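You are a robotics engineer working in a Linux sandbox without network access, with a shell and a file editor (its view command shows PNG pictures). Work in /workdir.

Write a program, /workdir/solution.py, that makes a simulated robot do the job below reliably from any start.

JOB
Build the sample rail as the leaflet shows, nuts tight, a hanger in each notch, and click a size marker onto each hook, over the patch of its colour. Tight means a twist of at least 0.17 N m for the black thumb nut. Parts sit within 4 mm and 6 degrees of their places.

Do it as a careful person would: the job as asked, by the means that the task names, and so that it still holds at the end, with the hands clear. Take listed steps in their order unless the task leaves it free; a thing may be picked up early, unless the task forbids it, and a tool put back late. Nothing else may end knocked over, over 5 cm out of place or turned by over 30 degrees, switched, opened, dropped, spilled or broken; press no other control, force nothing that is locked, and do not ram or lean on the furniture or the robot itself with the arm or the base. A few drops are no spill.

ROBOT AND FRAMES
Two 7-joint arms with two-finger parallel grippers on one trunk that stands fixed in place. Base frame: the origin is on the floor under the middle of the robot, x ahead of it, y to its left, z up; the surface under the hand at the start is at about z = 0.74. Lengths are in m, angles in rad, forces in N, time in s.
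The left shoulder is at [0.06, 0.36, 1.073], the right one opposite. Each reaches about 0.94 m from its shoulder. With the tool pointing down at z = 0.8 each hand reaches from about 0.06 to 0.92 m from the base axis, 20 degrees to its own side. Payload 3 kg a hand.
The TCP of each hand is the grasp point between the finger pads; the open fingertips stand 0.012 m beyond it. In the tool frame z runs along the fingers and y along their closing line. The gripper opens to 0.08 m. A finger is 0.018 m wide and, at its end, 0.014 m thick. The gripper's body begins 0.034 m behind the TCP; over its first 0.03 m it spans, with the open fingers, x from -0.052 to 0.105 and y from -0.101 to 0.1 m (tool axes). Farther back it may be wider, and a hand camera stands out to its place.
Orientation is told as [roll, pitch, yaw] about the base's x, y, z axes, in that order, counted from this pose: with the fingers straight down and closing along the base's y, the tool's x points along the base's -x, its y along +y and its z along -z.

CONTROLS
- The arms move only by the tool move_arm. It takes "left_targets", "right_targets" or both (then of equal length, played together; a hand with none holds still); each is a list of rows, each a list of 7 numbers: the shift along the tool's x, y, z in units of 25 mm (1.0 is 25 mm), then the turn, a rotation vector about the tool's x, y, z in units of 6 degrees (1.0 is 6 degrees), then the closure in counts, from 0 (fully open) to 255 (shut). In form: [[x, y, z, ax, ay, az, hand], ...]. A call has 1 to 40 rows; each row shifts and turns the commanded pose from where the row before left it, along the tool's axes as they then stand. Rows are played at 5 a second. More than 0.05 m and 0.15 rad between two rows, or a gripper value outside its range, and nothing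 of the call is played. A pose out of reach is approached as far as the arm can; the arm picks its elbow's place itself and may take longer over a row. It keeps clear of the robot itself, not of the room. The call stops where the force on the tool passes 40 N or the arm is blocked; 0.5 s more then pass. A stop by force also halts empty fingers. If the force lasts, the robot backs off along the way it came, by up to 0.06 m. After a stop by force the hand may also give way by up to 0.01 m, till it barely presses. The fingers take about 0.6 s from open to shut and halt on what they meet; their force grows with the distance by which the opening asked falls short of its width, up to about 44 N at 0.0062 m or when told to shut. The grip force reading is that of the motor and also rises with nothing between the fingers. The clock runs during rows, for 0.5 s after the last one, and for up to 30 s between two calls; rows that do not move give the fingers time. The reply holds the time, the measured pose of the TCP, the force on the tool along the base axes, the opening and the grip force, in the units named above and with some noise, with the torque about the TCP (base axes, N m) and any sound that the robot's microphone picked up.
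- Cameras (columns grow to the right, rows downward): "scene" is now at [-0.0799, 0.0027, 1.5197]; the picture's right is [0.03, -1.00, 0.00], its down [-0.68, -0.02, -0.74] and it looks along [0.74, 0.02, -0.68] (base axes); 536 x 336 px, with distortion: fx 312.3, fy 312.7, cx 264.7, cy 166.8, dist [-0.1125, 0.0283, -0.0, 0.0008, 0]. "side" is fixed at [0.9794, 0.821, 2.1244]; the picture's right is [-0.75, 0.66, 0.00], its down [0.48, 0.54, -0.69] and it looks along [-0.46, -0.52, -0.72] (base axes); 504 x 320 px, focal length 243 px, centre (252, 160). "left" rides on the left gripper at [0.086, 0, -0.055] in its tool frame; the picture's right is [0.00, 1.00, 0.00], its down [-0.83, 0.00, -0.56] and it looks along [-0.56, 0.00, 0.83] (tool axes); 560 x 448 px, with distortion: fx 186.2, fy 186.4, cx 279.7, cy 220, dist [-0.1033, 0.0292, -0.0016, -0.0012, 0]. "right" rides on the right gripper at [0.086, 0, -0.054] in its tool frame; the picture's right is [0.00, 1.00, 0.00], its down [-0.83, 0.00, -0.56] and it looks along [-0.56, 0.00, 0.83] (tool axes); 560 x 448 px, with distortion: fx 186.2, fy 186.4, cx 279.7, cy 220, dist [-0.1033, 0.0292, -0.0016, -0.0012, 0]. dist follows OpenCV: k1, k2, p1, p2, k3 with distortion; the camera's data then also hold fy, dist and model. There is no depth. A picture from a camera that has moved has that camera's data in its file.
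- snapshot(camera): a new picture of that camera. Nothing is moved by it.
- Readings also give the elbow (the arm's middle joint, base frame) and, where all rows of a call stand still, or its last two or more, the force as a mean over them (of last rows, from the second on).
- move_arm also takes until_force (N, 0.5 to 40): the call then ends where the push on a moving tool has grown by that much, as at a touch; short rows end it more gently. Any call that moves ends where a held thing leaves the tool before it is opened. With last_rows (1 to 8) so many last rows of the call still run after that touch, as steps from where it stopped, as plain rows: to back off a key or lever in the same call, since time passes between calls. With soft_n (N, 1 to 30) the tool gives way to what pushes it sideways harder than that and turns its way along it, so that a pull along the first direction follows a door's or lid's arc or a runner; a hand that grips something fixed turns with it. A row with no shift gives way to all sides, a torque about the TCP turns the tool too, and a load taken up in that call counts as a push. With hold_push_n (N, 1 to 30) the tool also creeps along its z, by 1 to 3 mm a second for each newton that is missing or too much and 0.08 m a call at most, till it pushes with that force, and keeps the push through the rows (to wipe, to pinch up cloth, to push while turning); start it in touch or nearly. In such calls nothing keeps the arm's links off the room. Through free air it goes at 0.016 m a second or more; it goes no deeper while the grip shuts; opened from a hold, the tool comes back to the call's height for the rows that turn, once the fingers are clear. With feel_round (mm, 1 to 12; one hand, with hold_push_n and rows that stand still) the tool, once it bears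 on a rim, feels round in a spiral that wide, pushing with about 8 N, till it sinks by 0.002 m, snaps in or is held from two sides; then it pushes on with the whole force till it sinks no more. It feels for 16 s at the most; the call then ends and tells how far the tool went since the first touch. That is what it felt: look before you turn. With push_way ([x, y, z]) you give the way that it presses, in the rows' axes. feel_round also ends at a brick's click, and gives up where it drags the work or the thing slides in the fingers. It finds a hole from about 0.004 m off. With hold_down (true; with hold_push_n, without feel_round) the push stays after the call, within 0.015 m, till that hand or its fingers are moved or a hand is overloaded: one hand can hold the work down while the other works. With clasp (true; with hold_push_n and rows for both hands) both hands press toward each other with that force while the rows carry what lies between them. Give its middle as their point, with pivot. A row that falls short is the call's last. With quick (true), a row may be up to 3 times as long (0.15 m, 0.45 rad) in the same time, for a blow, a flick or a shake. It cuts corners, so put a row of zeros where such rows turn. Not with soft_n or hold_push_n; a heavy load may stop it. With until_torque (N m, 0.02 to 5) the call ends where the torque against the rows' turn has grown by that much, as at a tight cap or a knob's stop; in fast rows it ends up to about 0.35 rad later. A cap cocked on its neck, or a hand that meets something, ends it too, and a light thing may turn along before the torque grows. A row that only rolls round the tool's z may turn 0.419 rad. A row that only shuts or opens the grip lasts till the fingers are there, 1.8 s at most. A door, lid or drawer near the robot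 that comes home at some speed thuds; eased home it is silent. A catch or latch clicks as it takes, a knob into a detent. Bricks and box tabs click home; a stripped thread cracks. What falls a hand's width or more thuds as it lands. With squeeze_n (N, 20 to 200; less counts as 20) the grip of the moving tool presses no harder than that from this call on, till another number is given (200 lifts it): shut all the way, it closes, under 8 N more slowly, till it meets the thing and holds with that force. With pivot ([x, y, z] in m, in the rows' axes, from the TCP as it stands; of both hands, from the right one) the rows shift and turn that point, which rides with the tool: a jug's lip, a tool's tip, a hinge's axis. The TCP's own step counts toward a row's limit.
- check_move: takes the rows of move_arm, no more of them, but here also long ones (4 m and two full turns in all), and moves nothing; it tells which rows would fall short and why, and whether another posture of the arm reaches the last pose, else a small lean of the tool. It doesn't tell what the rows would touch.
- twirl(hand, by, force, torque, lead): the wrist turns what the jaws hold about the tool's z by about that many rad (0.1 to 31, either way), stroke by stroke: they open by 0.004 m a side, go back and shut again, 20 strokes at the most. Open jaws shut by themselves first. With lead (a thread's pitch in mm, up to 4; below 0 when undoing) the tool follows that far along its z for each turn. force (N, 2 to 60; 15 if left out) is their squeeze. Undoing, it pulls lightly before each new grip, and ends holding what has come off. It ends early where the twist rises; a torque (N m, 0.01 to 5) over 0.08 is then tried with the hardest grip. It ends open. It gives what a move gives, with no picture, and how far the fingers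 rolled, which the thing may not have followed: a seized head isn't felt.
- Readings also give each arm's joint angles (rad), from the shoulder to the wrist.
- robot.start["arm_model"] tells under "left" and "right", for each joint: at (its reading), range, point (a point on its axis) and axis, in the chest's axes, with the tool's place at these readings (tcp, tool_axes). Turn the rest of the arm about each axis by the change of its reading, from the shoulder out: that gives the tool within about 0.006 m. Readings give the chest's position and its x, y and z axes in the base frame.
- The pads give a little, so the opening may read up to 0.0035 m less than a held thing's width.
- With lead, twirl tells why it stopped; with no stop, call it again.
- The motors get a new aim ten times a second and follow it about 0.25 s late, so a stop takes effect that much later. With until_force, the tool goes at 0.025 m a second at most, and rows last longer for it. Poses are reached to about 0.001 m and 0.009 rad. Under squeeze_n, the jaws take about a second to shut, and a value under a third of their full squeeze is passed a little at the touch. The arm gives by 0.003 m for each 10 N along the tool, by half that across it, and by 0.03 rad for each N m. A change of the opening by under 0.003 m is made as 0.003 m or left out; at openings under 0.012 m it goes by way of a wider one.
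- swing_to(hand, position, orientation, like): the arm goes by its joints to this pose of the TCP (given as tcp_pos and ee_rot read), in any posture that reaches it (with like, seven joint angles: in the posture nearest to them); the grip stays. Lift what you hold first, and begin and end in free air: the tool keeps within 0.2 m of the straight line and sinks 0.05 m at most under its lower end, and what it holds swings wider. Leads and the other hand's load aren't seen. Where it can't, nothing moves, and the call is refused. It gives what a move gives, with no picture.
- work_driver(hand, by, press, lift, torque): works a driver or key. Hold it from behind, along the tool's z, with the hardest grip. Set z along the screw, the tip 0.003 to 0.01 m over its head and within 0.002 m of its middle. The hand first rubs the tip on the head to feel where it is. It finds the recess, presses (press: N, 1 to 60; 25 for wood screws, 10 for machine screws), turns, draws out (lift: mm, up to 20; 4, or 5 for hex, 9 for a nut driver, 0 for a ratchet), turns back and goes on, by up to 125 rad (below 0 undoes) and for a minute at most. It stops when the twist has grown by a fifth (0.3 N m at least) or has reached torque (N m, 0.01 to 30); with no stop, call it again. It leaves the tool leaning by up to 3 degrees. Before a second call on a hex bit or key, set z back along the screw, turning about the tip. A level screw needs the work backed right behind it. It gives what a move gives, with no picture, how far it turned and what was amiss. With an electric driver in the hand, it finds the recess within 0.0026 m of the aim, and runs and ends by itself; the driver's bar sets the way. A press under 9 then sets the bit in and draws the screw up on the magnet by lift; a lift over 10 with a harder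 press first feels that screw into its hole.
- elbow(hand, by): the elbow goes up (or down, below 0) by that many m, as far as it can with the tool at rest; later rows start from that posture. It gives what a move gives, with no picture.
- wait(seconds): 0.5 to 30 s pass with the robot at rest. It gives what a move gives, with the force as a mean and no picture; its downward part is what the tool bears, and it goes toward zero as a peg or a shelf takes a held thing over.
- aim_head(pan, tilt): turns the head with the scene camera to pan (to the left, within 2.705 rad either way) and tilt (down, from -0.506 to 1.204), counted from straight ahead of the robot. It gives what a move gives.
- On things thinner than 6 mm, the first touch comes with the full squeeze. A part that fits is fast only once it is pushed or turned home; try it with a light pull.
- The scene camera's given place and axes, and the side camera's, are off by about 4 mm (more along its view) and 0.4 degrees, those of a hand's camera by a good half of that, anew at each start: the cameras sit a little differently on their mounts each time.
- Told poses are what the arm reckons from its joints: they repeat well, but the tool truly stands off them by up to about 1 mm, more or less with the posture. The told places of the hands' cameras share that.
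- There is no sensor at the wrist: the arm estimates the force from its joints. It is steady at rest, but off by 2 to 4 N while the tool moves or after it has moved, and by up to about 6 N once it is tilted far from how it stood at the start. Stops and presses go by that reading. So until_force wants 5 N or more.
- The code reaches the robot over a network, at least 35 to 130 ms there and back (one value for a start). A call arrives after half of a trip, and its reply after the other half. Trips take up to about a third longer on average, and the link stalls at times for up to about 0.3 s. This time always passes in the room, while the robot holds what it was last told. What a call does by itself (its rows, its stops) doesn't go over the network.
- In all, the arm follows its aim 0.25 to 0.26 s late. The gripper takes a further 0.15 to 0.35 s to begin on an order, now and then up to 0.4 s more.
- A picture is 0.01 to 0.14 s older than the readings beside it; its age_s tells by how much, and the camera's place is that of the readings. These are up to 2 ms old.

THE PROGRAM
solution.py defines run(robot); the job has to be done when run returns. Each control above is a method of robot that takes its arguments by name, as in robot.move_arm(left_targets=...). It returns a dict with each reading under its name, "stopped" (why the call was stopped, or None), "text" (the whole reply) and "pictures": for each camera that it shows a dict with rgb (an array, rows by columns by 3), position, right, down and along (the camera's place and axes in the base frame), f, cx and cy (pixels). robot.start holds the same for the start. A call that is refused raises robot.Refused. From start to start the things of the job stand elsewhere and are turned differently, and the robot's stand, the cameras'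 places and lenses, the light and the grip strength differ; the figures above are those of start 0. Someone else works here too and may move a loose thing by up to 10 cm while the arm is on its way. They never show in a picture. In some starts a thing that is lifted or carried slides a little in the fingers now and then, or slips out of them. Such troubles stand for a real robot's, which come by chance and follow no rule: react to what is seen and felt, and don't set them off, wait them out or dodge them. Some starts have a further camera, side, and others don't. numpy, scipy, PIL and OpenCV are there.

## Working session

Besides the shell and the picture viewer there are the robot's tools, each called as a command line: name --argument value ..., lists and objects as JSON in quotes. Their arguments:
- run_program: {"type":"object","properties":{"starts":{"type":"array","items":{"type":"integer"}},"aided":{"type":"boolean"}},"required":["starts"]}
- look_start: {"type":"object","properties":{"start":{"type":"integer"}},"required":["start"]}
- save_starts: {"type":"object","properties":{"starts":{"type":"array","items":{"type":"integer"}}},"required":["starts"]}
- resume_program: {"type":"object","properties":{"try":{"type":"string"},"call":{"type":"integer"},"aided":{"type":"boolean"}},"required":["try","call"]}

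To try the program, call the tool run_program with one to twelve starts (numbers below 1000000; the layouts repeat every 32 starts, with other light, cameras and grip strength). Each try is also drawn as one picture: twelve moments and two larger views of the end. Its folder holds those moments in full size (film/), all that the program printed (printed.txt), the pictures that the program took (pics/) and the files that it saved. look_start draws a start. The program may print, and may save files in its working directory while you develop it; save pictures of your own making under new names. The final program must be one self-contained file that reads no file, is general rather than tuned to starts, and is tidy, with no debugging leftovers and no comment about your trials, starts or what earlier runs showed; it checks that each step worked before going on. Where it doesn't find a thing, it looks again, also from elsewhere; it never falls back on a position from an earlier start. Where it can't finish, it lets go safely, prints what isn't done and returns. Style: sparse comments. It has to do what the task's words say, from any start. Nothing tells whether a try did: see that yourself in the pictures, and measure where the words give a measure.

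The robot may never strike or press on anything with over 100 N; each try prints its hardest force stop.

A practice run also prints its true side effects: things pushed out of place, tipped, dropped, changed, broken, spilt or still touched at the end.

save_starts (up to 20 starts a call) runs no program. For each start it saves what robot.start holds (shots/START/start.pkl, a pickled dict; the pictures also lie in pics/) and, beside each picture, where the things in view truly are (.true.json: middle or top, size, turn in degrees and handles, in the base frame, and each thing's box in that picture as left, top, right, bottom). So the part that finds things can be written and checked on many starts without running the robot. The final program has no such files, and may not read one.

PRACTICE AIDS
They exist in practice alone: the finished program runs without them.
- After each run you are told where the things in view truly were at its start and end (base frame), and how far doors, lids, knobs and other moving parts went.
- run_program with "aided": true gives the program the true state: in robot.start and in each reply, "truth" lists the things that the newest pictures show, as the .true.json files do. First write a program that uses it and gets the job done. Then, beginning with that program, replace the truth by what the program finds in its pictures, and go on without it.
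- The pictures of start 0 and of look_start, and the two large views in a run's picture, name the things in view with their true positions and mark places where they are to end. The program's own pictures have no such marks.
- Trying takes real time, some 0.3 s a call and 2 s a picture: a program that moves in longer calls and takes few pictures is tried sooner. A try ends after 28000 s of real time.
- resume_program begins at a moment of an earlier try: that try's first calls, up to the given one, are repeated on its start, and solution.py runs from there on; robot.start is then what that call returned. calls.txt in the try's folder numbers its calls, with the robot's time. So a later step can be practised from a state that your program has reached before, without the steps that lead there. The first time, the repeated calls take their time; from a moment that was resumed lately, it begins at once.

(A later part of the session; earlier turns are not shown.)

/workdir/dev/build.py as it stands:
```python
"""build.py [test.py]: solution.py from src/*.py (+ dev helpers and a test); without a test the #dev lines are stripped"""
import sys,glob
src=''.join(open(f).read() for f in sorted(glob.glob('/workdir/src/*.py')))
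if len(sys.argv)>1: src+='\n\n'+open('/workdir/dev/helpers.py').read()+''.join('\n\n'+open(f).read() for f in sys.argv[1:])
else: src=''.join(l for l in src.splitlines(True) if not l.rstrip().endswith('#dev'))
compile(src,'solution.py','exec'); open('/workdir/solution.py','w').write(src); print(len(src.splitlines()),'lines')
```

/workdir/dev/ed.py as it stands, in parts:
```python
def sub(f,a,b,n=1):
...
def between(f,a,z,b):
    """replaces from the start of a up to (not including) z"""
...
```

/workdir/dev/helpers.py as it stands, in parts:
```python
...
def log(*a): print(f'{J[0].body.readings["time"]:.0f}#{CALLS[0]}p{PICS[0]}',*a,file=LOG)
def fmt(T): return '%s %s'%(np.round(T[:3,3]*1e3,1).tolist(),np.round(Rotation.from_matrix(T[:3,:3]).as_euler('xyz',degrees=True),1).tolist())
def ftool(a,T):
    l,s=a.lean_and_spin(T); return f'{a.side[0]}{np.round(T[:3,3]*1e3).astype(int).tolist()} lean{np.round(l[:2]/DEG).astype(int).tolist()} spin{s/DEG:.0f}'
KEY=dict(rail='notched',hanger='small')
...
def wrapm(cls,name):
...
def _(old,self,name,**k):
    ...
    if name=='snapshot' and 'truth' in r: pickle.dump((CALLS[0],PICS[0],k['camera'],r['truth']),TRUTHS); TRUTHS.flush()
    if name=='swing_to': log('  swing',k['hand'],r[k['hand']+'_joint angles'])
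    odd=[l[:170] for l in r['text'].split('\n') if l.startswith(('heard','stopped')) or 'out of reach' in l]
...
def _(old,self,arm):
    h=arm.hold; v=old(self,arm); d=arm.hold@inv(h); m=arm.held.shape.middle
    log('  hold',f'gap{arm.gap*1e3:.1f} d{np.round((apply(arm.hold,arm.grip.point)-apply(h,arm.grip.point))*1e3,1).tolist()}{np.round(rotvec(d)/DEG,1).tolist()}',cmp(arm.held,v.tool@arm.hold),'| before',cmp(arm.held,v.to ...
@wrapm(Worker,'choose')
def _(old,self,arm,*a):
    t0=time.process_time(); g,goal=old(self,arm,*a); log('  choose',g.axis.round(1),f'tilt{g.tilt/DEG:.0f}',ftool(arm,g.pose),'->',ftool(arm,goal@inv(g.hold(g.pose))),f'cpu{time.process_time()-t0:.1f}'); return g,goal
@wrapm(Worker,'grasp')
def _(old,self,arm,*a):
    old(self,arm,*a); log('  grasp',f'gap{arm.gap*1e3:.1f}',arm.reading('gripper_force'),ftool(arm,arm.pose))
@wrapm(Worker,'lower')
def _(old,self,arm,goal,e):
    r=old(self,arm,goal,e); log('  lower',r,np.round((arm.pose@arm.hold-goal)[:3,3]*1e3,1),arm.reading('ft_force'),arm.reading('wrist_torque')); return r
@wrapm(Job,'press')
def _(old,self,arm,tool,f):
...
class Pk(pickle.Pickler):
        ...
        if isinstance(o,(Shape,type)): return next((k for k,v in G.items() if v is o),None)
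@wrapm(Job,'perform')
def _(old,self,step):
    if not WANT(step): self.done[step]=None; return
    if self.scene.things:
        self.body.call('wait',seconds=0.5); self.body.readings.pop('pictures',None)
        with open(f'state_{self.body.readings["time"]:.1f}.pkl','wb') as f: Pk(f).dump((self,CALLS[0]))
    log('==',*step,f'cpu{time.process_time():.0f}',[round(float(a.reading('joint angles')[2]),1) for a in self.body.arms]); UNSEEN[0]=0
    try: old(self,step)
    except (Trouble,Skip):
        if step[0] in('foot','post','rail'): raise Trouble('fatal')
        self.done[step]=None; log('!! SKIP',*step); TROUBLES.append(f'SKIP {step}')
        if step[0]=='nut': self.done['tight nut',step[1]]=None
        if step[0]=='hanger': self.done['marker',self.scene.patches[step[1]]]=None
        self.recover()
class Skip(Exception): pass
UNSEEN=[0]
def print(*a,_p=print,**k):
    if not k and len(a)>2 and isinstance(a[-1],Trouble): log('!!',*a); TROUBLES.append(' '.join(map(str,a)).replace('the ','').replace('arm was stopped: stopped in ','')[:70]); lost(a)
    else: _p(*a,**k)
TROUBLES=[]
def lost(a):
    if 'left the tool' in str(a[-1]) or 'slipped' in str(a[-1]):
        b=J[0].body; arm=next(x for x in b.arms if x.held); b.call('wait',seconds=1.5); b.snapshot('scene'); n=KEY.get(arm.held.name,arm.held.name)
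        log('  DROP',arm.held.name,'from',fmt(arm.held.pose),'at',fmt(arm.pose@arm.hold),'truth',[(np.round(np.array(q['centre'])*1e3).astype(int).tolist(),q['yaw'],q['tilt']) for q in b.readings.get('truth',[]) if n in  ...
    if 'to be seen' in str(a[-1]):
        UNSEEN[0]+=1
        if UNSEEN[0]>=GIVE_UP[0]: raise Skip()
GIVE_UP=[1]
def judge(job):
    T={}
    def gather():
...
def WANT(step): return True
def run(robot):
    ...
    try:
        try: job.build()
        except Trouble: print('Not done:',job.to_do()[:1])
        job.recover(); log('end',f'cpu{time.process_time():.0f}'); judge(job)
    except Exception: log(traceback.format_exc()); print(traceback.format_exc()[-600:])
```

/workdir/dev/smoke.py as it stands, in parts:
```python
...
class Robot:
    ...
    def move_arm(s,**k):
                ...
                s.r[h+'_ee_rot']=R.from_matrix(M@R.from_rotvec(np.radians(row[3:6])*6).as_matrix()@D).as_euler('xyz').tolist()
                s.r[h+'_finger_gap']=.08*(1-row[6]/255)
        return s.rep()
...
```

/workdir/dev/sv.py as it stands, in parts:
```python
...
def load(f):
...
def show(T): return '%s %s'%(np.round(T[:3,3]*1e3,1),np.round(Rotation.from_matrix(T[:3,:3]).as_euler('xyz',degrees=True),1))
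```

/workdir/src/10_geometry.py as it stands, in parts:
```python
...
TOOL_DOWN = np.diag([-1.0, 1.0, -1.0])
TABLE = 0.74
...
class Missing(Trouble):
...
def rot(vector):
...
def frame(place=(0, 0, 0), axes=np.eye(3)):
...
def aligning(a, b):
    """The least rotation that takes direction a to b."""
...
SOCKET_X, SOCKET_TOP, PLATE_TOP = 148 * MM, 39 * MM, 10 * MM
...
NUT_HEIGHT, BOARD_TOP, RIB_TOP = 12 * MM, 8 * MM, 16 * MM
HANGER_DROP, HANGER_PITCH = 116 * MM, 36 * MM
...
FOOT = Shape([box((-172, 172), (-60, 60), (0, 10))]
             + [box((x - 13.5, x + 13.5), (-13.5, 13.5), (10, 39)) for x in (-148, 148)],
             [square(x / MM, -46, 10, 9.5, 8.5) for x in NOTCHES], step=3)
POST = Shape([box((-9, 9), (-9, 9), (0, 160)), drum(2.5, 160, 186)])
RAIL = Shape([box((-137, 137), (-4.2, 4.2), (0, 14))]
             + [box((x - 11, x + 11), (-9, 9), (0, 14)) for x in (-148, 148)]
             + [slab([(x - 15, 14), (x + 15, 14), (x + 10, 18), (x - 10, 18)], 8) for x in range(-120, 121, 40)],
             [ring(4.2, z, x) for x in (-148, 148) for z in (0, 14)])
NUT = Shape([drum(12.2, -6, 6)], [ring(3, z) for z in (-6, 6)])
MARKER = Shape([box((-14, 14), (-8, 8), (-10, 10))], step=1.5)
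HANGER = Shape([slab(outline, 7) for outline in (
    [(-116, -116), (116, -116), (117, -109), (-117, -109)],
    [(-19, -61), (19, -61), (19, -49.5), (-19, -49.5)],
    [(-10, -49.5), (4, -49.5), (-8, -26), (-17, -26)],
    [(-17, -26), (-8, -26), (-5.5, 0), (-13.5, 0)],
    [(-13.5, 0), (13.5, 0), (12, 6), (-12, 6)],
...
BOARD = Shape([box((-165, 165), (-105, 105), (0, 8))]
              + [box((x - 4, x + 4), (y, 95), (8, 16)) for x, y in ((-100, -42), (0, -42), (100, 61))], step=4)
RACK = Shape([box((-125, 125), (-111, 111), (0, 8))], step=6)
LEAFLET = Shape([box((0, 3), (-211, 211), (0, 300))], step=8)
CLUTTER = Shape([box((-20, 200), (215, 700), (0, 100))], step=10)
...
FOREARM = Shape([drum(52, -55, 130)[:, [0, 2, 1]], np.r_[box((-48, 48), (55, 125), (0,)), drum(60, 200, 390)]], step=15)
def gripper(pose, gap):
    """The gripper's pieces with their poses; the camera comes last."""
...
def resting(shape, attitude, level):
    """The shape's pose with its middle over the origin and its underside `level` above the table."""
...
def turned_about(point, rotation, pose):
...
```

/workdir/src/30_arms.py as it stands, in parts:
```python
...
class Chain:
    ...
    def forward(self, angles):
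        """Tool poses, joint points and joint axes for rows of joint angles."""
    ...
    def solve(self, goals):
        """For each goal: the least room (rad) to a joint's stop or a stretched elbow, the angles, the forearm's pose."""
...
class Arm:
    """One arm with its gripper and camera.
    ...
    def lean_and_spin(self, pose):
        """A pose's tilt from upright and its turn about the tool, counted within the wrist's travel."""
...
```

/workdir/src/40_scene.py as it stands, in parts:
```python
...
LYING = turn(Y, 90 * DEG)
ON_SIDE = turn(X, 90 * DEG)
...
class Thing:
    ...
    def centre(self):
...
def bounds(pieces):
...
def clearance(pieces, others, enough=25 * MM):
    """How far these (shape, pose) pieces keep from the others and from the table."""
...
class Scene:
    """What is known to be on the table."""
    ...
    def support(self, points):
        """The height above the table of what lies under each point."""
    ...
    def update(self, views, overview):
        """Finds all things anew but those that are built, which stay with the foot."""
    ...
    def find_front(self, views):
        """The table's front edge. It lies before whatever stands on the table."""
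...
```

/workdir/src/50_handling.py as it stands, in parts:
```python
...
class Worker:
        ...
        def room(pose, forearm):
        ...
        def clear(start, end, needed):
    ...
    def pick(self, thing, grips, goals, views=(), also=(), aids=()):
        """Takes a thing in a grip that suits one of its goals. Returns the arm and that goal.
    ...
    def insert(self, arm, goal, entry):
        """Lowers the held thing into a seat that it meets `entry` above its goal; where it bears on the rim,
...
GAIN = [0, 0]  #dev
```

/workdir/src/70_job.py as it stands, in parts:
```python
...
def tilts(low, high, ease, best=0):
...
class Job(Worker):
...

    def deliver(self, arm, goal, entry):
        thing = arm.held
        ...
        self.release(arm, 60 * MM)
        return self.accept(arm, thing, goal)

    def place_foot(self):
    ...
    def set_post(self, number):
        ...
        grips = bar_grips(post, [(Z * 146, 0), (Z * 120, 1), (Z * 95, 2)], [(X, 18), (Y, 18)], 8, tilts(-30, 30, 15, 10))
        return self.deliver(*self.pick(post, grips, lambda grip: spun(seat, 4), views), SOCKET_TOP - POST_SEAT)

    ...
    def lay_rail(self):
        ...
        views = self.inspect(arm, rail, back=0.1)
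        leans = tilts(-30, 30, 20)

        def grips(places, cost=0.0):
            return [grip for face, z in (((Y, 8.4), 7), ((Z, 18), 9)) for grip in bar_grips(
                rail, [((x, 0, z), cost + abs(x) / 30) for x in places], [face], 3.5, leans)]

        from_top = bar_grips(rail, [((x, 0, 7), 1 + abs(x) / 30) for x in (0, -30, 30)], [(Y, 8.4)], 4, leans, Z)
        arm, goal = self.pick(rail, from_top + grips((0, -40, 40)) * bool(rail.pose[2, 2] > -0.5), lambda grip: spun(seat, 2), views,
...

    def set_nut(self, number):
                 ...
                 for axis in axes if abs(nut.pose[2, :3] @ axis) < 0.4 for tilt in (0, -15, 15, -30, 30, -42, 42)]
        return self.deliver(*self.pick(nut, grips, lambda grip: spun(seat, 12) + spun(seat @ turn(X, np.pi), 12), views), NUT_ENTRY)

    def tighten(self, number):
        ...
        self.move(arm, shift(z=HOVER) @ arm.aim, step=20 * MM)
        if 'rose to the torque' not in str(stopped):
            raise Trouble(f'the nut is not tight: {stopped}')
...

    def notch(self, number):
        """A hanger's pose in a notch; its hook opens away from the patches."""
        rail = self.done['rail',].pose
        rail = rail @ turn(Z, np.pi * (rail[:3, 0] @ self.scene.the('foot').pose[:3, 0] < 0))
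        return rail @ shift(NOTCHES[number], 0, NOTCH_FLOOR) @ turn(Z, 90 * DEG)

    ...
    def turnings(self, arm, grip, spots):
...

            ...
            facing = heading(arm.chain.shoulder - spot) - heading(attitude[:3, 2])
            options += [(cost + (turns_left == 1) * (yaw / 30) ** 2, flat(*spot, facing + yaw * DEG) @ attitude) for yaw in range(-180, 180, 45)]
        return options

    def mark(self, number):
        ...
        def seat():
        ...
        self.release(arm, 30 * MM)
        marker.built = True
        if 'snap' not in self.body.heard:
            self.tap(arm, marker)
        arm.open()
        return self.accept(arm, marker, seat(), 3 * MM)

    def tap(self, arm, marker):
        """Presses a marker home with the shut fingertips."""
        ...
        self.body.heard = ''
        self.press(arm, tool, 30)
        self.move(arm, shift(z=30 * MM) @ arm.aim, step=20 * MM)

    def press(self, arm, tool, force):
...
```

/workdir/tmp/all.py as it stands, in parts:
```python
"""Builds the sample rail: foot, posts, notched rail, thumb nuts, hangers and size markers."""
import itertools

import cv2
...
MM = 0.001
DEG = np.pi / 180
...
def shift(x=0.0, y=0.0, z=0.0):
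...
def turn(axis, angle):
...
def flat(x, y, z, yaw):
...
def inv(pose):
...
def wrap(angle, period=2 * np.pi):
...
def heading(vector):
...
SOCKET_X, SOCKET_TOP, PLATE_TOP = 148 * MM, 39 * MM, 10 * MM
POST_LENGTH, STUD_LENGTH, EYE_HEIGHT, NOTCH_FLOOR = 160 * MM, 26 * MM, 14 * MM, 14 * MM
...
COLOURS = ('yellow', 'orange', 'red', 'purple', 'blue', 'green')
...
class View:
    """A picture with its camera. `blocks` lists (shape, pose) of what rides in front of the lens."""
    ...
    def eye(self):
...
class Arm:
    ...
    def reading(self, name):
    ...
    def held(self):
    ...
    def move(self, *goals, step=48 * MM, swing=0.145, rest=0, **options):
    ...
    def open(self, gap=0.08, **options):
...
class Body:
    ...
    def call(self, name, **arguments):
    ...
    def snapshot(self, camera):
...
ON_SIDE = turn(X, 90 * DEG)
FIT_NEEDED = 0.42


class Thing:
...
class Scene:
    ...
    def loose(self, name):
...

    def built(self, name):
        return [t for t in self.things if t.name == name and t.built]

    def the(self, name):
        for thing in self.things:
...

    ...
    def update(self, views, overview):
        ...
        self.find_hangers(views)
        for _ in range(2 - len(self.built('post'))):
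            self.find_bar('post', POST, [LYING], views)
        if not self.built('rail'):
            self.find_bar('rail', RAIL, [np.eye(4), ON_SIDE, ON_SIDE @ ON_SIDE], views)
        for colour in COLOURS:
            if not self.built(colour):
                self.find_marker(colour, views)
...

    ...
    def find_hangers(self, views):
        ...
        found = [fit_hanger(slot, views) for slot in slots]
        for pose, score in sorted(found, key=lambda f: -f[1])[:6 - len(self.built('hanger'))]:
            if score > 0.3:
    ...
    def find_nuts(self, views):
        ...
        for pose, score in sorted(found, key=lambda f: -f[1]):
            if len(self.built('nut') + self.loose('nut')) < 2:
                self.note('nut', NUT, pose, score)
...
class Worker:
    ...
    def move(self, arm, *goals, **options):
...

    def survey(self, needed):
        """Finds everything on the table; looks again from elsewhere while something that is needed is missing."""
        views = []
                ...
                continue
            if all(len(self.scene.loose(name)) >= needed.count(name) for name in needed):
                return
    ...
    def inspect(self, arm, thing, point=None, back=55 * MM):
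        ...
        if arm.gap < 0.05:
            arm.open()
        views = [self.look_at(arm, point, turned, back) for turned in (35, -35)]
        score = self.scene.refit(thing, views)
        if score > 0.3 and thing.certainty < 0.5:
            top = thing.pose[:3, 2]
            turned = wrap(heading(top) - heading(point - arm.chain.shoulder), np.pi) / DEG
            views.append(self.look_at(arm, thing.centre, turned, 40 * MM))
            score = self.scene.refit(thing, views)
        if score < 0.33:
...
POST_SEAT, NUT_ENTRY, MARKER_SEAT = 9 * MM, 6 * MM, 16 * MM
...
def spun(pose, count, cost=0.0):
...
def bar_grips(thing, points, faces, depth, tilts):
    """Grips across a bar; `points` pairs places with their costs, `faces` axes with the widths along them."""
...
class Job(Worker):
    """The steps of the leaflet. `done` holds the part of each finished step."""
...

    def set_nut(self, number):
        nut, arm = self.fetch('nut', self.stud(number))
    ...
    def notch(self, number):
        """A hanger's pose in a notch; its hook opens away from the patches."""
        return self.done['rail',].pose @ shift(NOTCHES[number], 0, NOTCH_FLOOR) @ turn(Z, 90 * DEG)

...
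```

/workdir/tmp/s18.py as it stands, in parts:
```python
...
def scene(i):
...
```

```bash
cd /workdir && cat > /tmp/e2.py <<'EOF'
import sys; sys.path.insert(0,'/workdir/dev')
from ed import *
sub('g','import itertools\n','import collections\nimport itertools\n')
sub('s','''FIT_NEEDED = 0.42
''','''FIT_NEEDED = 0.42
PARTS = dict(post=2, rail=1, nut=2, hanger=6, **dict.fromkeys(COLOURS, 1))
''')
sub('s','''    def the(self, name):''','''    def lacks(self, name):
        return PARTS[name] - sum(t.name == name for t in self.things)

    def the(self, name):''')
sub('s',"for _ in range(2 - len(self.built('post'))):","for _ in range(self.lacks('post')):")
sub('s',"if not self.built('rail'):","if self.lacks('rail'):")
sub('s',"if not self.built(colour):","if self.lacks(colour):")
sub('s',"[:6 - len(self.built('hanger'))]","[:self.lacks('hanger')]")
sub('s',"if len(self.built('nut') + self.loose('nut')) < 2:","if self.lacks('nut'):")
between('s','    def built(self, name):','    def lacks','')
sub('h','def survey(self, needed):','def survey(self):')
sub('h','while something that is needed is missing','while a part is missing')
sub('h',"if all(len(self.scene.loose(name)) >= needed.count(name) for name in needed):","if not any(map(self.scene.lacks, PARTS)):")
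sub('j','def deliver(self, arm, goal, entry):','def deliver(self, arm, goal, seat, entry):')
sub('j','return self.accept(arm, thing, goal)','return self.accept(arm, thing, seat)')
sub('j','views), SOCKET_TOP - POST_SEAT)','views), seat, SOCKET_TOP - POST_SEAT)')
sub('j','views), NUT_ENTRY)','views), seat, NUT_ENTRY)')
between('j','        leans = tilts(-30, 30, 20)','    def set_nut','''        leans = tilts(-30, 30, 20)
        grips = bar_grips(rail, [((x, 0, 7), abs(x) / 30) for x in (0, -20, 20, -40, 40)], [(Y, 8.4)], 4, leans, Z)
        sideways = bar_grips(rail, [((x, 0, 9), abs(x) / 60) for x in (0, -40, 40, -80, 80)], [(Z, 18), (Y, 8.4)], 4, leans)
        arm, goal = self.pick(rail, grips + sideways * int(abs(rail.pose[2, 1]) > 0.7), lambda grip: spun(seat, 2), views, aids=sideways)
        return self.deliver(arm, goal, seat, STUD_LENGTH)

''')
sub('j','''        rail = self.done['rail',].pose
        rail = rail @ turn(Z, np.pi * (rail[:3, 0] @ self.scene.the('foot').pose[:3, 0] < 0))
        return rail @ shift''','''        return self.done['rail',].pose @ shift''')
sub('j','''        marker.built = True
        if 'snap' not in self.body.heard:
            self.tap(arm, marker)
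        arm.open()
        return self.accept(arm, marker, seat(), 3 * MM)
''','''        arm.open()
        self.accept(arm, marker, seat())
        if 'snap' not in self.body.heard:
            self.tap(arm, marker)
        if 'snap' not in self.body.heard:
            raise Missing(marker)
        return marker
''')
sub('j','''        self.press(arm, tool, 30)
        self.move(arm, shift(z=30 * MM) @ arm.aim, step=20 * MM)
''','''        self.press(arm, tool, 31)
        self.move(arm, shift(z=30 * MM) @ arm.aim, step=20 * MM)
        arm.open()
''')
sub('j','''            options += [(cost + (turns_left == 1) * (yaw / 30) ** 2, flat(*spot, facing + yaw * DEG) @ attitude) for yaw in range(-180, 180, 45)]
''','''            for yaw in np.arange(-180, 180, 30) * DEG:
                pose = flat(*spot, facing + yaw) @ attitude
                spin = wrap(heading((pose @ inv(hold))[:3, 1]) - heading(grip.pose[:3, 1]))
                options.append((cost + 4 * (turns_left == 1) * yaw ** 2 + 0.3 * spin ** 2, pose))
''')
# harness
between('d',"@wrapm(Worker,'choose')","@wrapm(Worker,'grasp')",'''@wrapm(Worker,'pick')
def _(old,self,t,*a,**k):
    t0=time.process_time(); arm,goal=old(self,t,*a,**k); g=arm.grip; log('  picked',g.axis.round(1),(g.point*1e3).round(),f'tilt{g.tilt/DEG:.0f}','->',ftool(arm,goal@inv(arm.hold)),f'cpu{time.process_time()-t0:.1f}'); return arm,goal
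@wrapm(Worker,'hold_out')
def _(old,self,t,*a):
    t0=time.process_time(); log('  handover',t.name,fmt(t.pose)); h=old(self,t,*a); log('  held out',ftool(h,h.pose),fmt(t.pose),f'cpu{time.process_time()-t0:.1f}'); return h
@wrapm(Worker,'route')
def _(old,self,arm,goal):
    t0=time.process_time(); w=old(self,arm,goal)
    if arm.held: log('  carry',f'top{max(p[2,3] for p in w)*1e3:.0f} cpu{time.process_time()-t0:.1f}')
    return w
''')
between('d',"@wrapm(Worker,'lower')","@wrapm(Job,'press')",'''@wrapm(Worker,'insert')
def _(old,self,arm,goal,e):
    r=old(self,arm,goal,e); log('  insert',np.round((r-goal)[:2,3]*1e3,1),np.round((arm.pose@arm.hold-goal)[:3,3]*1e3,1),arm.reading('ft_force'),arm.reading('wrist_torque')); return r
''')
sub('d',"log('  hold',f'gap","log('  hold',np.round(GAIN,2),f'gap")
sub('d',"    if name=='swing_to':","    if name=='elbow': log('  elbow',k,r['stopped'])\n    if name=='swing_to':")
between('d',"@wrapm(Job,'perform')","def judge",'''@wrapm(Job,'perform')
def _(old,self,step):
    if not WANT(step) or step==('review',) and any(v is None for v in self.done.values()): self.done[step]=None; return
    self.body.call('wait',seconds=0.5); self.body.readings.pop('pictures',None)
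    with open(f'state_{self.body.readings["time"]:.1f}.pkl','wb') as f: Pk(f).dump((self,CALLS[0]))
    log('==',*step,f'cpu{time.process_time():.0f}',[round(float(a.reading('joint angles')[2]),1) for a in self.body.arms])
    BEFORE(self,step); old(self,step)
def BEFORE(job,step): pass
def skip(step):
    job=J[0]; log('!! SKIP',*step); TROUBLES.append(f'SKIP {step}')
    if step[0] in('foot','post','rail'): raise Fatal()
    job.done[step]=None
    if step[0]=='nut': job.done['tight nut',step[1]]=None
    if step[0]=='hanger': job.done['marker',step[1]]=None
class Fatal(Exception): pass
FAILS=collections.Counter()
def print(*a,_p=print,**k):
    if not k and len(a)>2 and isinstance(a[-1],Trouble):
        log('!!',*a); TROUBLES.append(' '.join(map(str,a)).replace('the ','').replace('arm was stopped: stopped in ','')[:60]); lost(a)
    else: _p(*a,**k)
TROUBLES=[]
def lost(a):
    b=J[0].body; arm=next((x for x in b.arms if x.held),None)
    if arm and ('left the tool' in str(a[-1]) or arm.gap<1e-3):
        b.call('wait',seconds=1.5); b.snapshot('scene'); n=KEY.get(arm.held.name,arm.held.name)
        log('  DROP',arm.held.name,'from',fmt(arm.held.pose),'at',fmt(arm.pose@arm.hold),'truth',[(np.round(np.array(q['centre'])*1e3).astype(int).tolist(),q['yaw'],q['tilt']) for q in b.readings.get('truth',[]) if n in q['name'] and (n!='small' or q['tilt']>12)])
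    FAILS[a[:-2]]+=2 if 'to be seen' in str(a[-1]) or 'no grip' in str(a[-1]) else 1
    if FAILS[a[:-2]]>=GIVE_UP[0]: skip(a[:-2])
GIVE_UP=[5]
''')
sub('d','''        try: job.build()
        except Trouble: print('Not done:',job.to_do()[:1])
''','''        if job.scene.things: job.survey=lambda:job.__dict__.pop('survey')
        try: job.build()
        except Fatal: pass
        if job.to_do(): print('Not done:',job.to_do()[:1])
''')
EOF
python /tmp/e2.py && python dev/build.py tests/all.py && python dev/smoke.py 60; cat dev/rv.py dev/ev.py dev/sd.py; grep -n "scene.clearance\|\.clearance(" dev/*.py tmp/s15.py tmp/s19.py
```

```text
1949 lines
Not done: [('foot',)]
85, in play
    reply = self.body.call('move_arm', **{f'{self.side}_targets': rows[k:k + 40]}, **options)
  File "/workdir/solution.py", line 1823, in <lambda>
    old=getattr(cls,name); setattr(cls,name,lambda self,*a,**k:f(old,self,*a,**k))
                                                               ~^^^^^^^^^^^^^^^^^
  File "/workdir/solution.py", line 1827, in _
    r=old(self,name,**k); CALLS[0]+=1; PICS[0]+=name=='snapshot'
  File "/workdir/solution.py", line 723, in call
    raise Trouble(f'{name} was refused: {refusal}') from refusal
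<run_path>.Trouble: move_arm was refused: enough

    old=getattr(cls,name); setattr(cls,name,lambda self,*a,**k:f(old,self,*a,**k))
                                                               ~^^^^^^^^^^^^^^^^^
  File "/workdir/solution.py", line 1827, in _
    r=old(self,name,**k); CALLS[0]+=1; PICS[0]+=name=='snapshot'
  File "/workdir/solution.py", line 723, in call
    raise Trouble(f'{name} was refused: {refusal}') from refusal
<run_path>.Trouble: move_arm was refused: enough


"""a run's saved state and pictures, offline"""
from sv import *
import __main__,builtins
class U(pickle.Unpickler):
    def persistent_load(s,k): return None if k=='robot' else globals()[k]
def state(run,t=None):
    fs=sorted(glob.glob(f'/workdir/runs/{run}/state_*.pkl'),key=lambda f:float(f.split('_')[-1][:-4]))
    f=fs[-1] if t is None else min(fs,key=lambda f:abs(float(f.split('_')[-1][:-4])-t))
    return U(open(f,'rb')).load()[0]
def view(job,run,name,gap=0.08):
    p=load(f'/workdir/runs/{run}/pics/{name}.png'); side=name.split('_')[1]
    if side=='scene': return View(p)
    a=job.body.arms[side=='right']; v=View(p,a.mount); v.tool=v.told@inv(a.lens); v.blocks=gripper(v.tool,gap)[:-1]; return v
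def names(run,a,b): return [f.split('/')[-1][:-4] for f in sorted(glob.glob(f'/workdir/runs/{run}/pics/*.png')) if a<=int(f.split('/')[-1].split('_')[0])<=b]
"""in-hand pictures of a batch with true poses"""
from rv import *
SH=dict(post=POST,rail=RAIL,nut=NUT,hanger=HANGER); KEY=dict(rail='notched',hanger='small')
def truths(run):
    f=open(f'/workdir/runs/{run}/truths.pkl','rb'); T={}
    try:
        while True: c,p,cam,t=pickle.load(f); T[p]=(cam,t)
    except EOFError: return T
def pics(run): return [None]+sorted(names(run,1,99999),key=lambda n:int(n.split('_')[0]))
def holds(prefix,kinds):
    for d in sorted(glob.glob(f'/workdir/runs/{prefix}*')):
        run=d.split('/')[-1]; job=state(run); T=truths(run)
        for l in open(d+'/log.txt'):
            m=re.search(r'#\d+p(\d+)\s+hold gap([\d.]+) .*? (\w+) (\[.*?\]) err',l)
            if not m: continue
            kind=m[3] if m[3] in SH else 'marker'; c=int(m[1]); cam,t=T[c]
            if kind not in kinds: continue
            q=min((q for q in t if KEY.get(m[3],m[3]) in q['name']),key=lambda q:np.linalg.norm(np.array(q['centre'])*1e3-eval(m[4])))
            if q['tilt']>1 or q['centre'][2]<.83: continue
            v=view(job,run,pics(run)[c],float(m[2])*MM); sh=SH.get(kind,MARKER); y=heading(v.tool[:3,1]); y+=np.round(wrap(q['yaw']*DEG-y)/(np.pi/2))*np.pi/2
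            yield run,c,kind,sh,v,flat(*q['centre'],y)@frame(-sh.middle)
def refits(prefix,kinds,low=True):
    for d in sorted(glob.glob(f'/workdir/runs/{prefix}*')):
        run=d.split('/')[-1]; job=state(run); T=truths(run); P=pics(run); last=None
        for l in open(d+'/log.txt'):
            m=re.search(r'#\d+p(\d+)\s+refit (\d) s.*? (\w+) (\[.*?\]) err',l)
            if not m or m[1]==last: continue
            last=m[1]; kind=m[3] if m[3] in SH or m[3]=='foot' else 'marker'; c=int(m[1]); cam,t=T[c]
            if kind not in kinds or low!=(eval(m[4])[2]<800): continue
            q=min((q for q in t if KEY.get(m[3],m[3]) in q['name']),key=lambda q:np.linalg.norm(np.array(q['centre'])*1e3-eval(m[4])))
            yield run,c,m[3],[view(job,run,P[k]) for k in range(c-int(m[2])+1,c+1)],q,l
"""survey data"""
from sv import *
IDS=[0,3,4,5,7,10,11,20,25,26]
def tcp(s,h): return frame(s[h+'_tcp_pos'],Rotation.from_euler('xyz',s[h+'_ee_rot']).as_matrix()@TOOL_DOWN)
def survey(i):
    d=pickle.load(open(f'/workdir/runs/014_start{i}/survey.pkl','rb')); sh=d['shots']; mounts={}; lens={}
    for h in('left','right'):
        p=d['start']['pictures'][h]; lens[h]=inv(tcp(d['start'],h))@View(p).told
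        mounts[h]=camera_mount([p]+[s['pic'] for s in sh if s['side']==h][:2],lens[h])
    views=[View(s['pic'],mounts[s['side']],gripper(View(s['pic']).told@inv(lens[s['side']]),s['gap'])[:-1]) if s['side']!='scene' else View(s['pic']) for s in sh]
    T={}
    for s in sh:
        for t in s['truth']: T[(t['name'],tuple(np.round(t['centre'],2)))]=t
    return d,views,list(T.values()),mounts
def named(T,n): return [t for t in T if n in t['name']]
```

```bash
cd /workdir && cat dev/sv.py tmp/s19.py tmp/tr.py; python - <<'EOF'
import json,glob
T={}
for f in glob.glob('/workdir/shots/5/pics/*.true.json'):
    for q in json.load(open(f))['things']: T[q['name'],tuple(q['centre'])]=q
for q in T.values(): print({k:v for k,v in q.items() if k not in('box',)})
EOF
nproc; free -g | head -2
```

```text
"""dev helpers on top of the src modules"""
import glob,json,pickle,sys,re,time
sys.path.insert(0,'/workdir/dev'); sys.path.insert(0,'/workdir/tmp')
from mont import mont
exec(compile(''.join(open(f).read() for f in sorted(glob.glob('/workdir/src/*.py'))),'/workdir/tmp/all.py','exec'))
open('/workdir/tmp/all.py','w').write(''.join(open(f).read() for f in sorted(glob.glob('/workdir/src/*.py'))))
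np.set_printoptions(precision=4,suppress=True,linewidth=160)
def load(f):
    d=json.load(open(f[:-4]+'.json')); d['rgb']=cv2.imread(f)[:,:,::-1].copy(); return d
def draw(view,items,s=3,pad=25,gain=1.0,others=(),full=False,text=''):
    im=cv2.resize(np.clip(view.rgb[:,:,::-1]*gain,0,255).astype(np.uint8),None,fx=s,fy=s,interpolation=cv2.INTER_CUBIC); U=[]
    for k,(sh,T) in enumerate(items):
        p,n,w,_,fr=outline(sh,T,view,others); p=p[fr]; uv=(view.pixels(apply(T,p))+0.5)*s-0.5; U.append(uv)
        for q in uv: cv2.circle(im,(int(round(q[0]*4)),int(round(q[1]*4))),3,[(255,0,255),(0,255,0),(255,255,0)][k%3],-1,cv2.LINE_AA,2)
    if not full and sum(map(len,U)):
        U=np.concatenate(U); a=np.maximum(U.min(0)-pad*s,0).astype(int); b=(U.max(0)+pad*s).astype(int); im=im[a[1]:b[1],a[0]:b[0]].copy()
    cv2.putText(im,text,(2,12),0,0.45,(0,255,255),1)
    return im
def fitbox(im,w,h):
    s=min(w/im.shape[1],h/im.shape[0]); return cv2.resize(im,None,fx=s,fy=s,interpolation=cv2.INTER_AREA if s<1 else cv2.INTER_CUBIC)
def show(T): return '%s %s'%(np.round(T[:3,3]*1e3,1),np.round(Rotation.from_matrix(T[:3,:3]).as_euler('xyz',degrees=True),1))
import sys,os; sys.path.insert(0,'/workdir/dev')
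from s18 import *
from tr import truth
def rough(i):
    T=truth(i); S=Scene(); A=lambda n,sh,p: S.things.append(Thing(n,sh,p))
    t=named(T,'foot')[0]; A('foot',FOOT,flat(*t['centre'][:2],TABLE,t['yaw']*DEG))
    t=max(named(T,'post'),key=lambda t:t['centre'][1]); A('board',BOARD,flat(*t['centre'][:2],TABLE,wrap(t['yaw']+90,180)*DEG)@shift(.041,-.030))
    H=named(T,'small'); y=np.median([h['yaw'] for h in H])*DEG; A('rack',RACK,flat(*np.mean([h['centre'] for h in H],0)[:2],TABLE,y))
    for h in H: A('hanger',HANGER,flat(*h['centre'][:2],.864,y))
    t=named(T,'notched')[0]; A('rail',RAIL,flat(*t['centre'][:2],0,t['yaw']*DEG)@resting(RAIL,turn(X,t['tilt']*DEG),.016*(t['tilt']<9)))
    st=pickle.load(open(f'/workdir/shots/{i}/start.pkl','rb')); V=[View(st['pictures'][k]) for k in('left','right','scene')]
    S.find_front(V); A('leaflet',LEAFLET,shift(S.front+.403,.03,TABLE)@turn(Y,29*DEG)); A('clutter',CLUTTER,shift(S.front+.403,.03,TABLE))
    return S,len(H)
if __name__=='__main__':
  ims=[]; b=Body(R(0))
  for i in range(32):
    S,n=rough(i); t0=time.time(); P=Floorplan(S,b.arms); F=S.the('foot').pose; mv,fl=P.plan(F)
    im=np.dstack([np.clip(P.low_room*12000,0,255).astype(np.uint8)]*3); im[int((S.front-.3)/.003)]=(0,0,255)
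    def dr(F,c): cv2.polylines(im,[np.array([P.cells(np.array(complex(*apply(F,(x*.172,y*.06,0))[:2])))[::-1] for x,y in((1,1),(1,-1),(-1,-1),(-1,1))],np.int32)],True,c)
    dr(F,(255,0,0))
    for m in mv: F=foot_way(F,*m)[-1]
    dr(F,(0,0,255)); im=im[60:250,140:400].copy(); cv2.putText(im,f'{i} n{len(mv)} f{fl:.1f}',(2,12),0,.45,(0,120,0),1); ims.append(im)
  mont(ims,'/workdir/tmp/a.png',7,.85)
import json,glob,pickle,sys
def truth(i):
    out={}
    for f in glob.glob(f'/workdir/shots/{i}/pics/*.true.json'):
        for t in json.load(open(f))['things']:
            out[(t['name'],tuple(t['centre']))]=t
    return list(out.values())
if __name__=='__main__':
    for i in range(32):
        T=truth(i)
        s=pickle.load(open(f'/workdir/shots/{i}/start.pkl','rb'))
        f=lambda n:[(t['centre'],t['yaw'],t['tilt']) for t in T if n in t['name']]
        print(i,'foot',f('foot'),'rail',f('notched'), 'h',f('hanger')[0], len(f('hanger')), list(s['pictures']))
        print('    post',f('post'),'nut',f('nut'))
        print('    ',[(t['name'][:3],t['centre'],t['yaw'],t['tilt']) for t in T if 'marker' in t['name']])
{'name': 'rail foot', 'centre': [0.796, 0.074, 0.759], 'size': [0.344, 0.12, 0.039], 'yaw': -167.0, 'tilt': 0, 'foot_top_z': [0.74, 0.779]}
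{'name': 'rail post', 'centre': [0.766, -0.179, 0.765], 'size': [0.018, 0.018, 0.186], 'yaw': -99.0, 'tilt': 90, 'foot_top_z': [0.756, 0.774]}
{'name': 'rail post', 'centre': [0.759, -0.226, 0.765], 'size': [0.018, 0.018, 0.186], 'yaw': -99.0, 'tilt': 90, 'foot_top_z': [0.756, 0.774]}
{'name': 'notched rail', 'centre': [0.816, -0.138, 0.765], 'size': [0.318, 0.018, 0.018], 'yaw': -9.0, 'tilt': 0, 'foot_top_z': [0.756, 0.774]}
{'name': 'small hanger', 'centre': [0.82, 0.512, 0.812], 'size': [0.24, 0.007, 0.129], 'yaw': -14.0, 'tilt': 0, 'foot_top_z': [0.748, 0.877]}
{'name': 'small hanger', 'centre': [0.811, 0.477, 0.812], 'size': [0.24, 0.007, 0.129], 'yaw': -14.0, 'tilt': 0, 'foot_top_z': [0.748, 0.877]}
{'name': 'small hanger', 'centre': [0.802, 0.442, 0.812], 'size': [0.24, 0.007, 0.129], 'yaw': -14.0, 'tilt': 0, 'foot_top_z': [0.748, 0.877]}
{'name': 'small hanger', 'centre': [0.794, 0.407, 0.812], 'size': [0.24, 0.007, 0.129], 'yaw': -14.0, 'tilt': 0, 'foot_top_z': [0.748, 0.877]}
{'name': 'small hanger', 'centre': [0.785, 0.372, 0.812], 'size': [0.24, 0.007, 0.129], 'yaw': -14.0, 'tilt': 0, 'foot_top_z': [0.748, 0.877]}
{'name': 'small hanger', 'centre': [0.776, 0.337, 0.812], 'size': [0.24, 0.007, 0.129], 'yaw': -14.0, 'tilt': 0, 'foot_top_z': [0.748, 0.877]}
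{'name': 'black thumb nut', 'centre': [0.894, -0.194, 0.754], 'size': [0.025, 0.025, 0.012], 'yaw': -148.0, 'tilt': 0, 'foot_top_z': [0.748, 0.76]}
{'name': 'black thumb nut', 'centre': [0.882, -0.256, 0.754], 'size': [0.025, 0.025, 0.012], 'yaw': 15.0, 'tilt': 0, 'foot_top_z': [0.748, 0.76]}
{'name': 'yellow size marker', 'centre': [0.827, -0.308, 0.756], 'size': [0.028, 0.016, 0.02], 'yaw': 79.0, 'tilt': 90, 'foot_top_z': [0.748, 0.764]}
{'name': 'orange size marker', 'centre': [0.635, -0.239, 0.756], 'size': [0.028, 0.016, 0.02], 'yaw': 57.0, 'tilt': 90, 'foot_top_z': [0.748, 0.764]}
{'name': 'red size marker', 'centre': [0.861, -0.324, 0.756], 'size': [0.028, 0.016, 0.02], 'yaw': -92.0, 'tilt': 90, 'foot_top_z': [0.748, 0.764]}
{'name': 'purple size marker', 'centre': [0.712, -0.291, 0.756], 'size': [0.028, 0.016, 0.02], 'yaw': 76.0, 'tilt': 90, 'foot_top_z': [0.748, 0.764]}
2
               total        used        free      shared  buff/cache   available
Mem:               3           0           3           0           0           3
```

```bash
cd /workdir && cat tmp/s18.py | head -20; cat > dev/dry.py <<'EOF'
"""dry.py START...: the whole job with perfect vision and plain kinematics"""
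import sys,types,copy; sys.path.insert(0,'/workdir/dev')
from sv import *
from tr import truth
import sv
def named(T,n): return [t for t in T if n in t['name']]
class Robot:
    class Refused(Exception): pass
    def __init__(s,i):
        s.start=pickle.load(open(f'/workdir/shots/{i}/start.pkl','rb')); s.r={k:v for k,v in s.start.items() if k!='pictures'}; s.r.update(text='heard: snap',stopped=None); s.block={}; s.chain={}
    def put(s,h,p,M):
        s.r[h+'_tcp_pos']=list(p); s.r[h+'_ee_rot']=Rotation.from_matrix(M@TOOL_DOWN).as_euler('xyz').tolist()
        c=s.chain[h]; room,q,_=c.solve([frame(p,M)]); s.r[h+'_joint angles']=q[0]; s.r[h+'_elbow']=c.forward(q)[1][0,3]
        if room[0]<-0.1: LOG.append(f'unreach {h} {np.round(p,3)} {room[0]:.2f}')
    def move_arm(s,**k):
        for h in('left','right'):
            if h+'_targets' not in k: continue
            p=np.array(s.r[h+'_tcp_pos']); M=Rotation.from_euler('xyz',s.r[h+'_ee_rot']).as_matrix()@TOOL_DOWN
            for row in k[h+'_targets']:
                assert np.linalg.norm(row[:3])<=2.0 and np.linalg.norm(row[3:6])*6*DEG<=0.15,row
                p=p+M@np.array(row[:3])*.025; M=M@rot(np.radians(row[3:6])*6); s.r['time']+=.2
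                s.r[h+'_finger_gap']=max(.08*(1-row[6]/255),s.block.get(h,0))
            s.put(h,p,M)
        s.r['time']+=.6; return dict(s.r)
    def swing_to(s,hand,position,orientation,like): s.put(hand,position,TOOL_DOWN); return dict(s.r)
    def elbow(s,**k): return dict(s.r)
    def twirl(s,**k): return dict(s.r,stopped='rose to the torque')
    def snapshot(s,camera): return dict(s.r,pictures={camera:s.start['pictures'][camera]})
LOG=[]; G=sv.__dict__; REALFIT=fit
G['fit']=lambda shape,start,*a,**k:(start,0.8)
G['camera_mount']=lambda *a:np.eye(4)
Arm.look=lambda s:types.SimpleNamespace(tool=s.pose,blocks=[])
def settle(S,t):
    axes=np.r_[t.pose[:3,:3].T,-t.pose[:3,:3].T]; up=axes[axes[:,2].argmax()]; p=turned_about(t.centre,aligning(up,Z),t.pose)
    t.pose=shift(z=TABLE+S.support(t.centre)-bounds([(t.shape,p)])[0,0,2])@p
def refit(S,t,v,*a):
    if t.shape is MARKER and not t.built and t.centre[2]<.78: settle(S,t)
    return 0.8
Scene.refit=Scene.refine=refit; Scene.update=lambda *a:None
def wrapm(cls,name):
    def deco(f):
        old=getattr(cls,name); setattr(cls,name,lambda self,*a,**k:f(old,self,*a,**k))
    return deco
@wrapm(Worker,'grasp')
def _(old,s,arm,g,*a):
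    s.body.robot.block[arm.side]=g.width; old(s,arm,g,*a); N[g.thing.name if g.thing.shape is not MARKER else 'marker']+=1
@wrapm(Worker,'release')
def _(old,s,arm,*a): s.body.robot.block[arm.side]=0; old(s,arm,*a)
def ftool(a,T):
    l,s=a.lean_and_spin(T); return f'{a.side[0]}{np.round(T[:3,3]*1e3).astype(int).tolist()} lean{np.round(l[:2]/DEG).astype(int).tolist()} spin{s/DEG:.0f}'
@wrapm(Worker,'pick')
def _(old,s,t,*a,**k):
    t0=time.process_time(); arm,goal=old(s,t,*a,**k); g=arm.grip
    if V[0]: print('  picked',t.name,g.axis.round(1),f'tilt{g.tilt/DEG:.0f}',ftool(arm,arm.pose),'->',ftool(arm,goal@inv(arm.hold)),f'cpu{time.process_time()-t0:.1f}')
    return arm,goal
@wrapm(Worker,'hold_out')
def _(old,s,t,*a):
    h=old(s,t,*a); N['handover']+=1
    if V[0]: print('  held out',ftool(h,h.pose),show(t.pose))
    return h
@wrapm(Worker,'route')
def _(old,s,arm,goal):
    t0=time.process_time(); w=old(s,arm,goal)
    if arm.held:
        TOP.append((arm.held.shape is MARKER and goal[2,3]<.85,max(p[2,3] for p in w),time.process_time()-t0))
        if V[0]: print(f'  carry top{TOP[-1][1]*1e3:.0f} cpu{TOP[-1][2]:.1f}')
    return w
N=collections.Counter(); V=[0]; TOP=[]
FRONT={}
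def make(i):
    T=truth(i); rb=Robot(i); job=Job(rb); rb.chain={a.side:a.chain for a in job.body.arms}; S=job.scene; A=lambda n,sh,p:S.things.append(Thing(n,sh,p)); rng=np.random.default_rng(i)
    t=named(T,'foot')[0]; A('foot',FOOT,flat(*t['centre'][:2],TABLE,t['yaw']*DEG))
    t=max(named(T,'post'),key=lambda t:t['centre'][1]); B=flat(*t['centre'][:2],TABLE,wrap(t['yaw']+90,180)*DEG)@shift(.041,-.030); A('board',BOARD,B)
    for k in(0,1): A('post',POST,B@shift(-.041,.030-.0475*k,0)@resting(POST,LYING,RIB_TOP))
    H=named(T,'small'); y=np.median([h['yaw'] for h in H])*DEG; c=min(H,key=lambda h:h['centre'][1])['centre']; A('rack',RACK,flat(*c[:2],TABLE,y)@shift(0,2.5*HANGER_PITCH))
    for p in S.slots: A('hanger',HANGER,p)
    t=named(T,'notched')[0]; A('rail',RAIL,flat(*t['centre'][:2],0,t['yaw']*DEG)@resting(RAIL,turn(X,t['tilt']*DEG),RIB_TOP if t['centre'][2]>.76 else BOARD_TOP))
    for t in named(T,'nut'): A('nut',NUT,flat(*t['centre'],0))
    for c in COLOURS:
        for t in named(T,c)[:1]: A(c,MARKER,flat(*t['centre'],t['yaw']*DEG)@turn(X,t['tilt']*DEG))
    G['fit']=REALFIT; S.find_front([View(rb.start['pictures'][k]) for k in('left','right','scene')]); G['fit']=lambda shape,start,*a,**k:(start,0.8)
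    A('leaflet',LEAFLET,shift(S.front+.403,.03,TABLE)@turn(Y,29*DEG)); A('clutter',CLUTTER,shift(S.front+.403,.03,TABLE)); S.patches=list(COLOURS)
    for n in PARTS:
        while S.lacks(n):
            p=B@flat(rng.uniform(-.15,.15),rng.uniform(-.09,-.03),0,rng.uniform(0,7))@shift(z=-TABLE)@resting(*((NUT,np.eye(4)) if n=='nut' else (MARKER,ON_SIDE)),BOARD_TOP)
            if clearance([(MARKER,shift(z=.02)@p)],[(t.shape,shift(z=.02)@t.pose) for t in S.things if t.name!='board'])>.012: A(n,NUT if n=='nut' else MARKER,p)
    return job
@wrapm(Job,'perform')
def _(old,s,step):
    if V[0]: print('==',*step)
    old(s,step)
if __name__=='__main__':
    V[0]='v' in sys.argv
    for i in [int(a) for a in sys.argv[1:] if a!='v']:
        N.clear(); TOP.clear(); LOG.clear(); t0=time.process_time(); job=make(i); job.build(); F=job.scene.the('foot').pose
        low=[t[1] for t in TOP if t[0]]
        print(i,'left',job.to_do()[:1],dict(N),'foot',np.round(F[:2,3],2),round(heading(F[:3,0])/DEG),'regrasp tops',np.round(low,2),f'route cpu{np.mean([t[2] for t in TOP]):.1f}',f't{job.body.readings["time"]:.0f} cpu{time.process_time()-t0:.0f}',LOG[:3],flush=True)
        if not job.to_do(): pickle.dump({'things':[(t.name,t.pose,t.built) for t in job.scene.things]},open(f'/workdir/tmp/dry{i}.pkl','wb'))
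EOF
timeout 560 python dev/dry.py v 5 2>&1 | tail -90 | cut -c1-200
```

```text
import sys,os; sys.path.insert(0,'/workdir/dev')
from sd import *
SH={v:k for k,v in globals().items() if isinstance(v,Shape)}
def scene(i):
    f=f'/workdir/tmp/scene{i}.pkl'; S=Scene()
    if not os.path.exists(f):
        d,views,T,m=survey(i); S.update(views[1:5],views[0]); pickle.dump((S.front,S.patches,[(t.name,SH[t.shape],t.pose) for t in S.things]),open(f,'wb'))
    S.front,S.patches,L=pickle.load(open(f,'rb')); S.things=[Thing(n,globals()[s],p) for n,s,p in L]; return S
class R: 
    def __init__(s,i): s.start=pickle.load(open(f'/workdir/runs/014_start{i}/survey.pkl','rb'))['start']
if __name__=='__main__':
  ims=[]; b=Body(R(0))
  for i in IDS:
    S=scene(i); t0=time.time(); P=Floorplan(S,b.arms); F=S.the('foot').pose; mv,fl=P.plan(F)
    im=np.dstack([np.clip(P.low_room*8000,0,255).astype(np.uint8)]*3); im[int((S.front-.3)/.003)]=(0,0,255)
    def dr(F,c): cv2.polylines(im,[np.array([P.cells(np.array(complex(*apply(F,(x*.172,y*.06,0))[:2])))[::-1] for x,y in((1,1),(1,-1),(-1,-1),(-1,1))],np.int32)],True,c)
    dr(F,(255,0,0))
    for m in mv: F=foot_way(F,*m)[-1]; dr(F,(0,160,0))
    dr(F,(0,0,255)); ims.append(im[60:260,90:450])
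    print(i,round(time.time()-t0,1),round(fl,1),show(F),[(int(e),round(d*1e3),round(a/DEG)) for e,d,a in mv])
numpy/_core/fromnumeric.py:3860: RuntimeWarning: Mean of empty slice.
  return _methods._mean(a, axis=axis, dtype=dtype,
numpy/_core/_methods.py:144: RuntimeWarning: invalid value encountered in scalar divide
  ret = ret.dtype.type(ret / rcount)
== foot
foot - no grip on the foot will do
== foot
foot - no grip on the foot will do
== foot
foot - no grip on the foot will do
== foot
foot - no grip on the foot will do
== foot
foot - no grip on the foot will do
== foot
foot - no grip on the foot will do
== foot
foot - no grip on the foot will do
== foot
foot - no grip on the foot will do
5 left [('foot',)] {'foot': 7} foot [0.77 0.09] -125 regrasp tops [] route cpunan t249 cpu34 []
```

```bash
cd /workdir && cat > tmp/d1.py <<'EOF'
import sys; sys.path.insert(0,'/workdir/dev')
from dry import *
@wrapm(Job,'walk')
def _(old,s,foot,end,drive,angle):
    print('walk',show(foot.pose),end,round(drive*1e3),round(angle/DEG))
    try: old(s,foot,end,drive,angle)
    except Trouble:
        socket, others = np.array([end * SOCKET_X, 0, SOCKET_TOP]), s.scene.others(foot)
        grips = bar_grips(foot, [(socket / MM, 0)], [(X, 27), (Y, 27)], 23, [(t, abs(t) / 30) for t in (0, -15, 15, -28, 28)])
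        for arm in s.body.arms:
            for g in grips:
                room,q,f=arm.chain.solve([g.pose])
                if room[0]>-.1: print(ftool(arm,g.pose),room.round(2),round(clearance([(FOREARM,f[0])],others,.04)*1e3),[(t.name,round(c*1e3)) for t in s.scene.things if t is not foot and (c:=clearance(gripper(g.pose,.045),[(t.shape,t.pose)]))<.008])
        raise
job=make(int(sys.argv[1])); print(job.scene.front); job.place_foot()
EOF
python tmp/d1.py 5 2>&1 | head -50
```

```text
0.592653547815786
walk [796.  74. 740.] [   0.    0. -167.] 1.0 138 0
walk [661.5  43.  740. ] [   0.    0. -167.] 1.0 -132 0
walk [790.2  72.7 740. ] [   0.    0. -167.] 1.0 0 -38
walk [802.5 185.4 740. ] [  0.    0.  154.5] 1.0 156 0
walk [661.7 252.5 740. ] [  0.    0.  154.5] 1.0 0 70
walk [694.3  57.9 740. ] [   0.     0.  -135.5] 1.0 -72 0
walk [745.6 108.4 740. ] [   0.     0.  -135.5] 1.0 0 10
walk [769.6  88.1 740. ] [   0.    0. -125.] -1.0 0 38
l[855, 209, 770] lean[-9, -12] spin-35 [0.57] -78 []
l[855, 209, 771] lean[-16, -23] spin-35 [0.63] -138 [('hanger', 5)]
l[855, 209, 770] lean[-9, -12] spin-215 [-0.03] -78 []
l[855, 209, 770] lean[12, -9] spin55 [0.3] -18 []
l[855, 209, 771] lean[23, -16] spin55 [0.43] -54 []
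l[855, 209, 770] lean[12, -9] spin-125 [0.3] -18 []
l[855, 209, 771] lean[23, -16] spin-125 [0.43] -54 []
Traceback (most recent call last):
  File "/workdir/tmp/d1.py", line 15, in <module>
    job=make(int(sys.argv[1])); print(job.scene.front); job.place_foot()
                                                        ~~~~~~~~~~~~~~^^
  File "/workdir/tmp/all.py", line 1544, in place_foot
    self.walk(foot, *moves[0])
    ~~~~~~~~~^^^^^^^^^^^^^^^^^
  File "/workdir/dev/dry.py", line 42, in <lambda>
    old=getattr(cls,name); setattr(cls,name,lambda self,*a,**k:f(old,self,*a,**k))
                                                               ~^^^^^^^^^^^^^^^^^
  File "/workdir/tmp/d1.py", line 6, in _
    try: old(s,foot,end,drive,angle)
         ~~~^^^^^^^^^^^^^^^^^^^^^^^^
  File "/workdir/tmp/all.py", line 1563, in walk
    raise Trouble('no grip on the foot will do')
sv.Trouble: no grip on the foot will do
```

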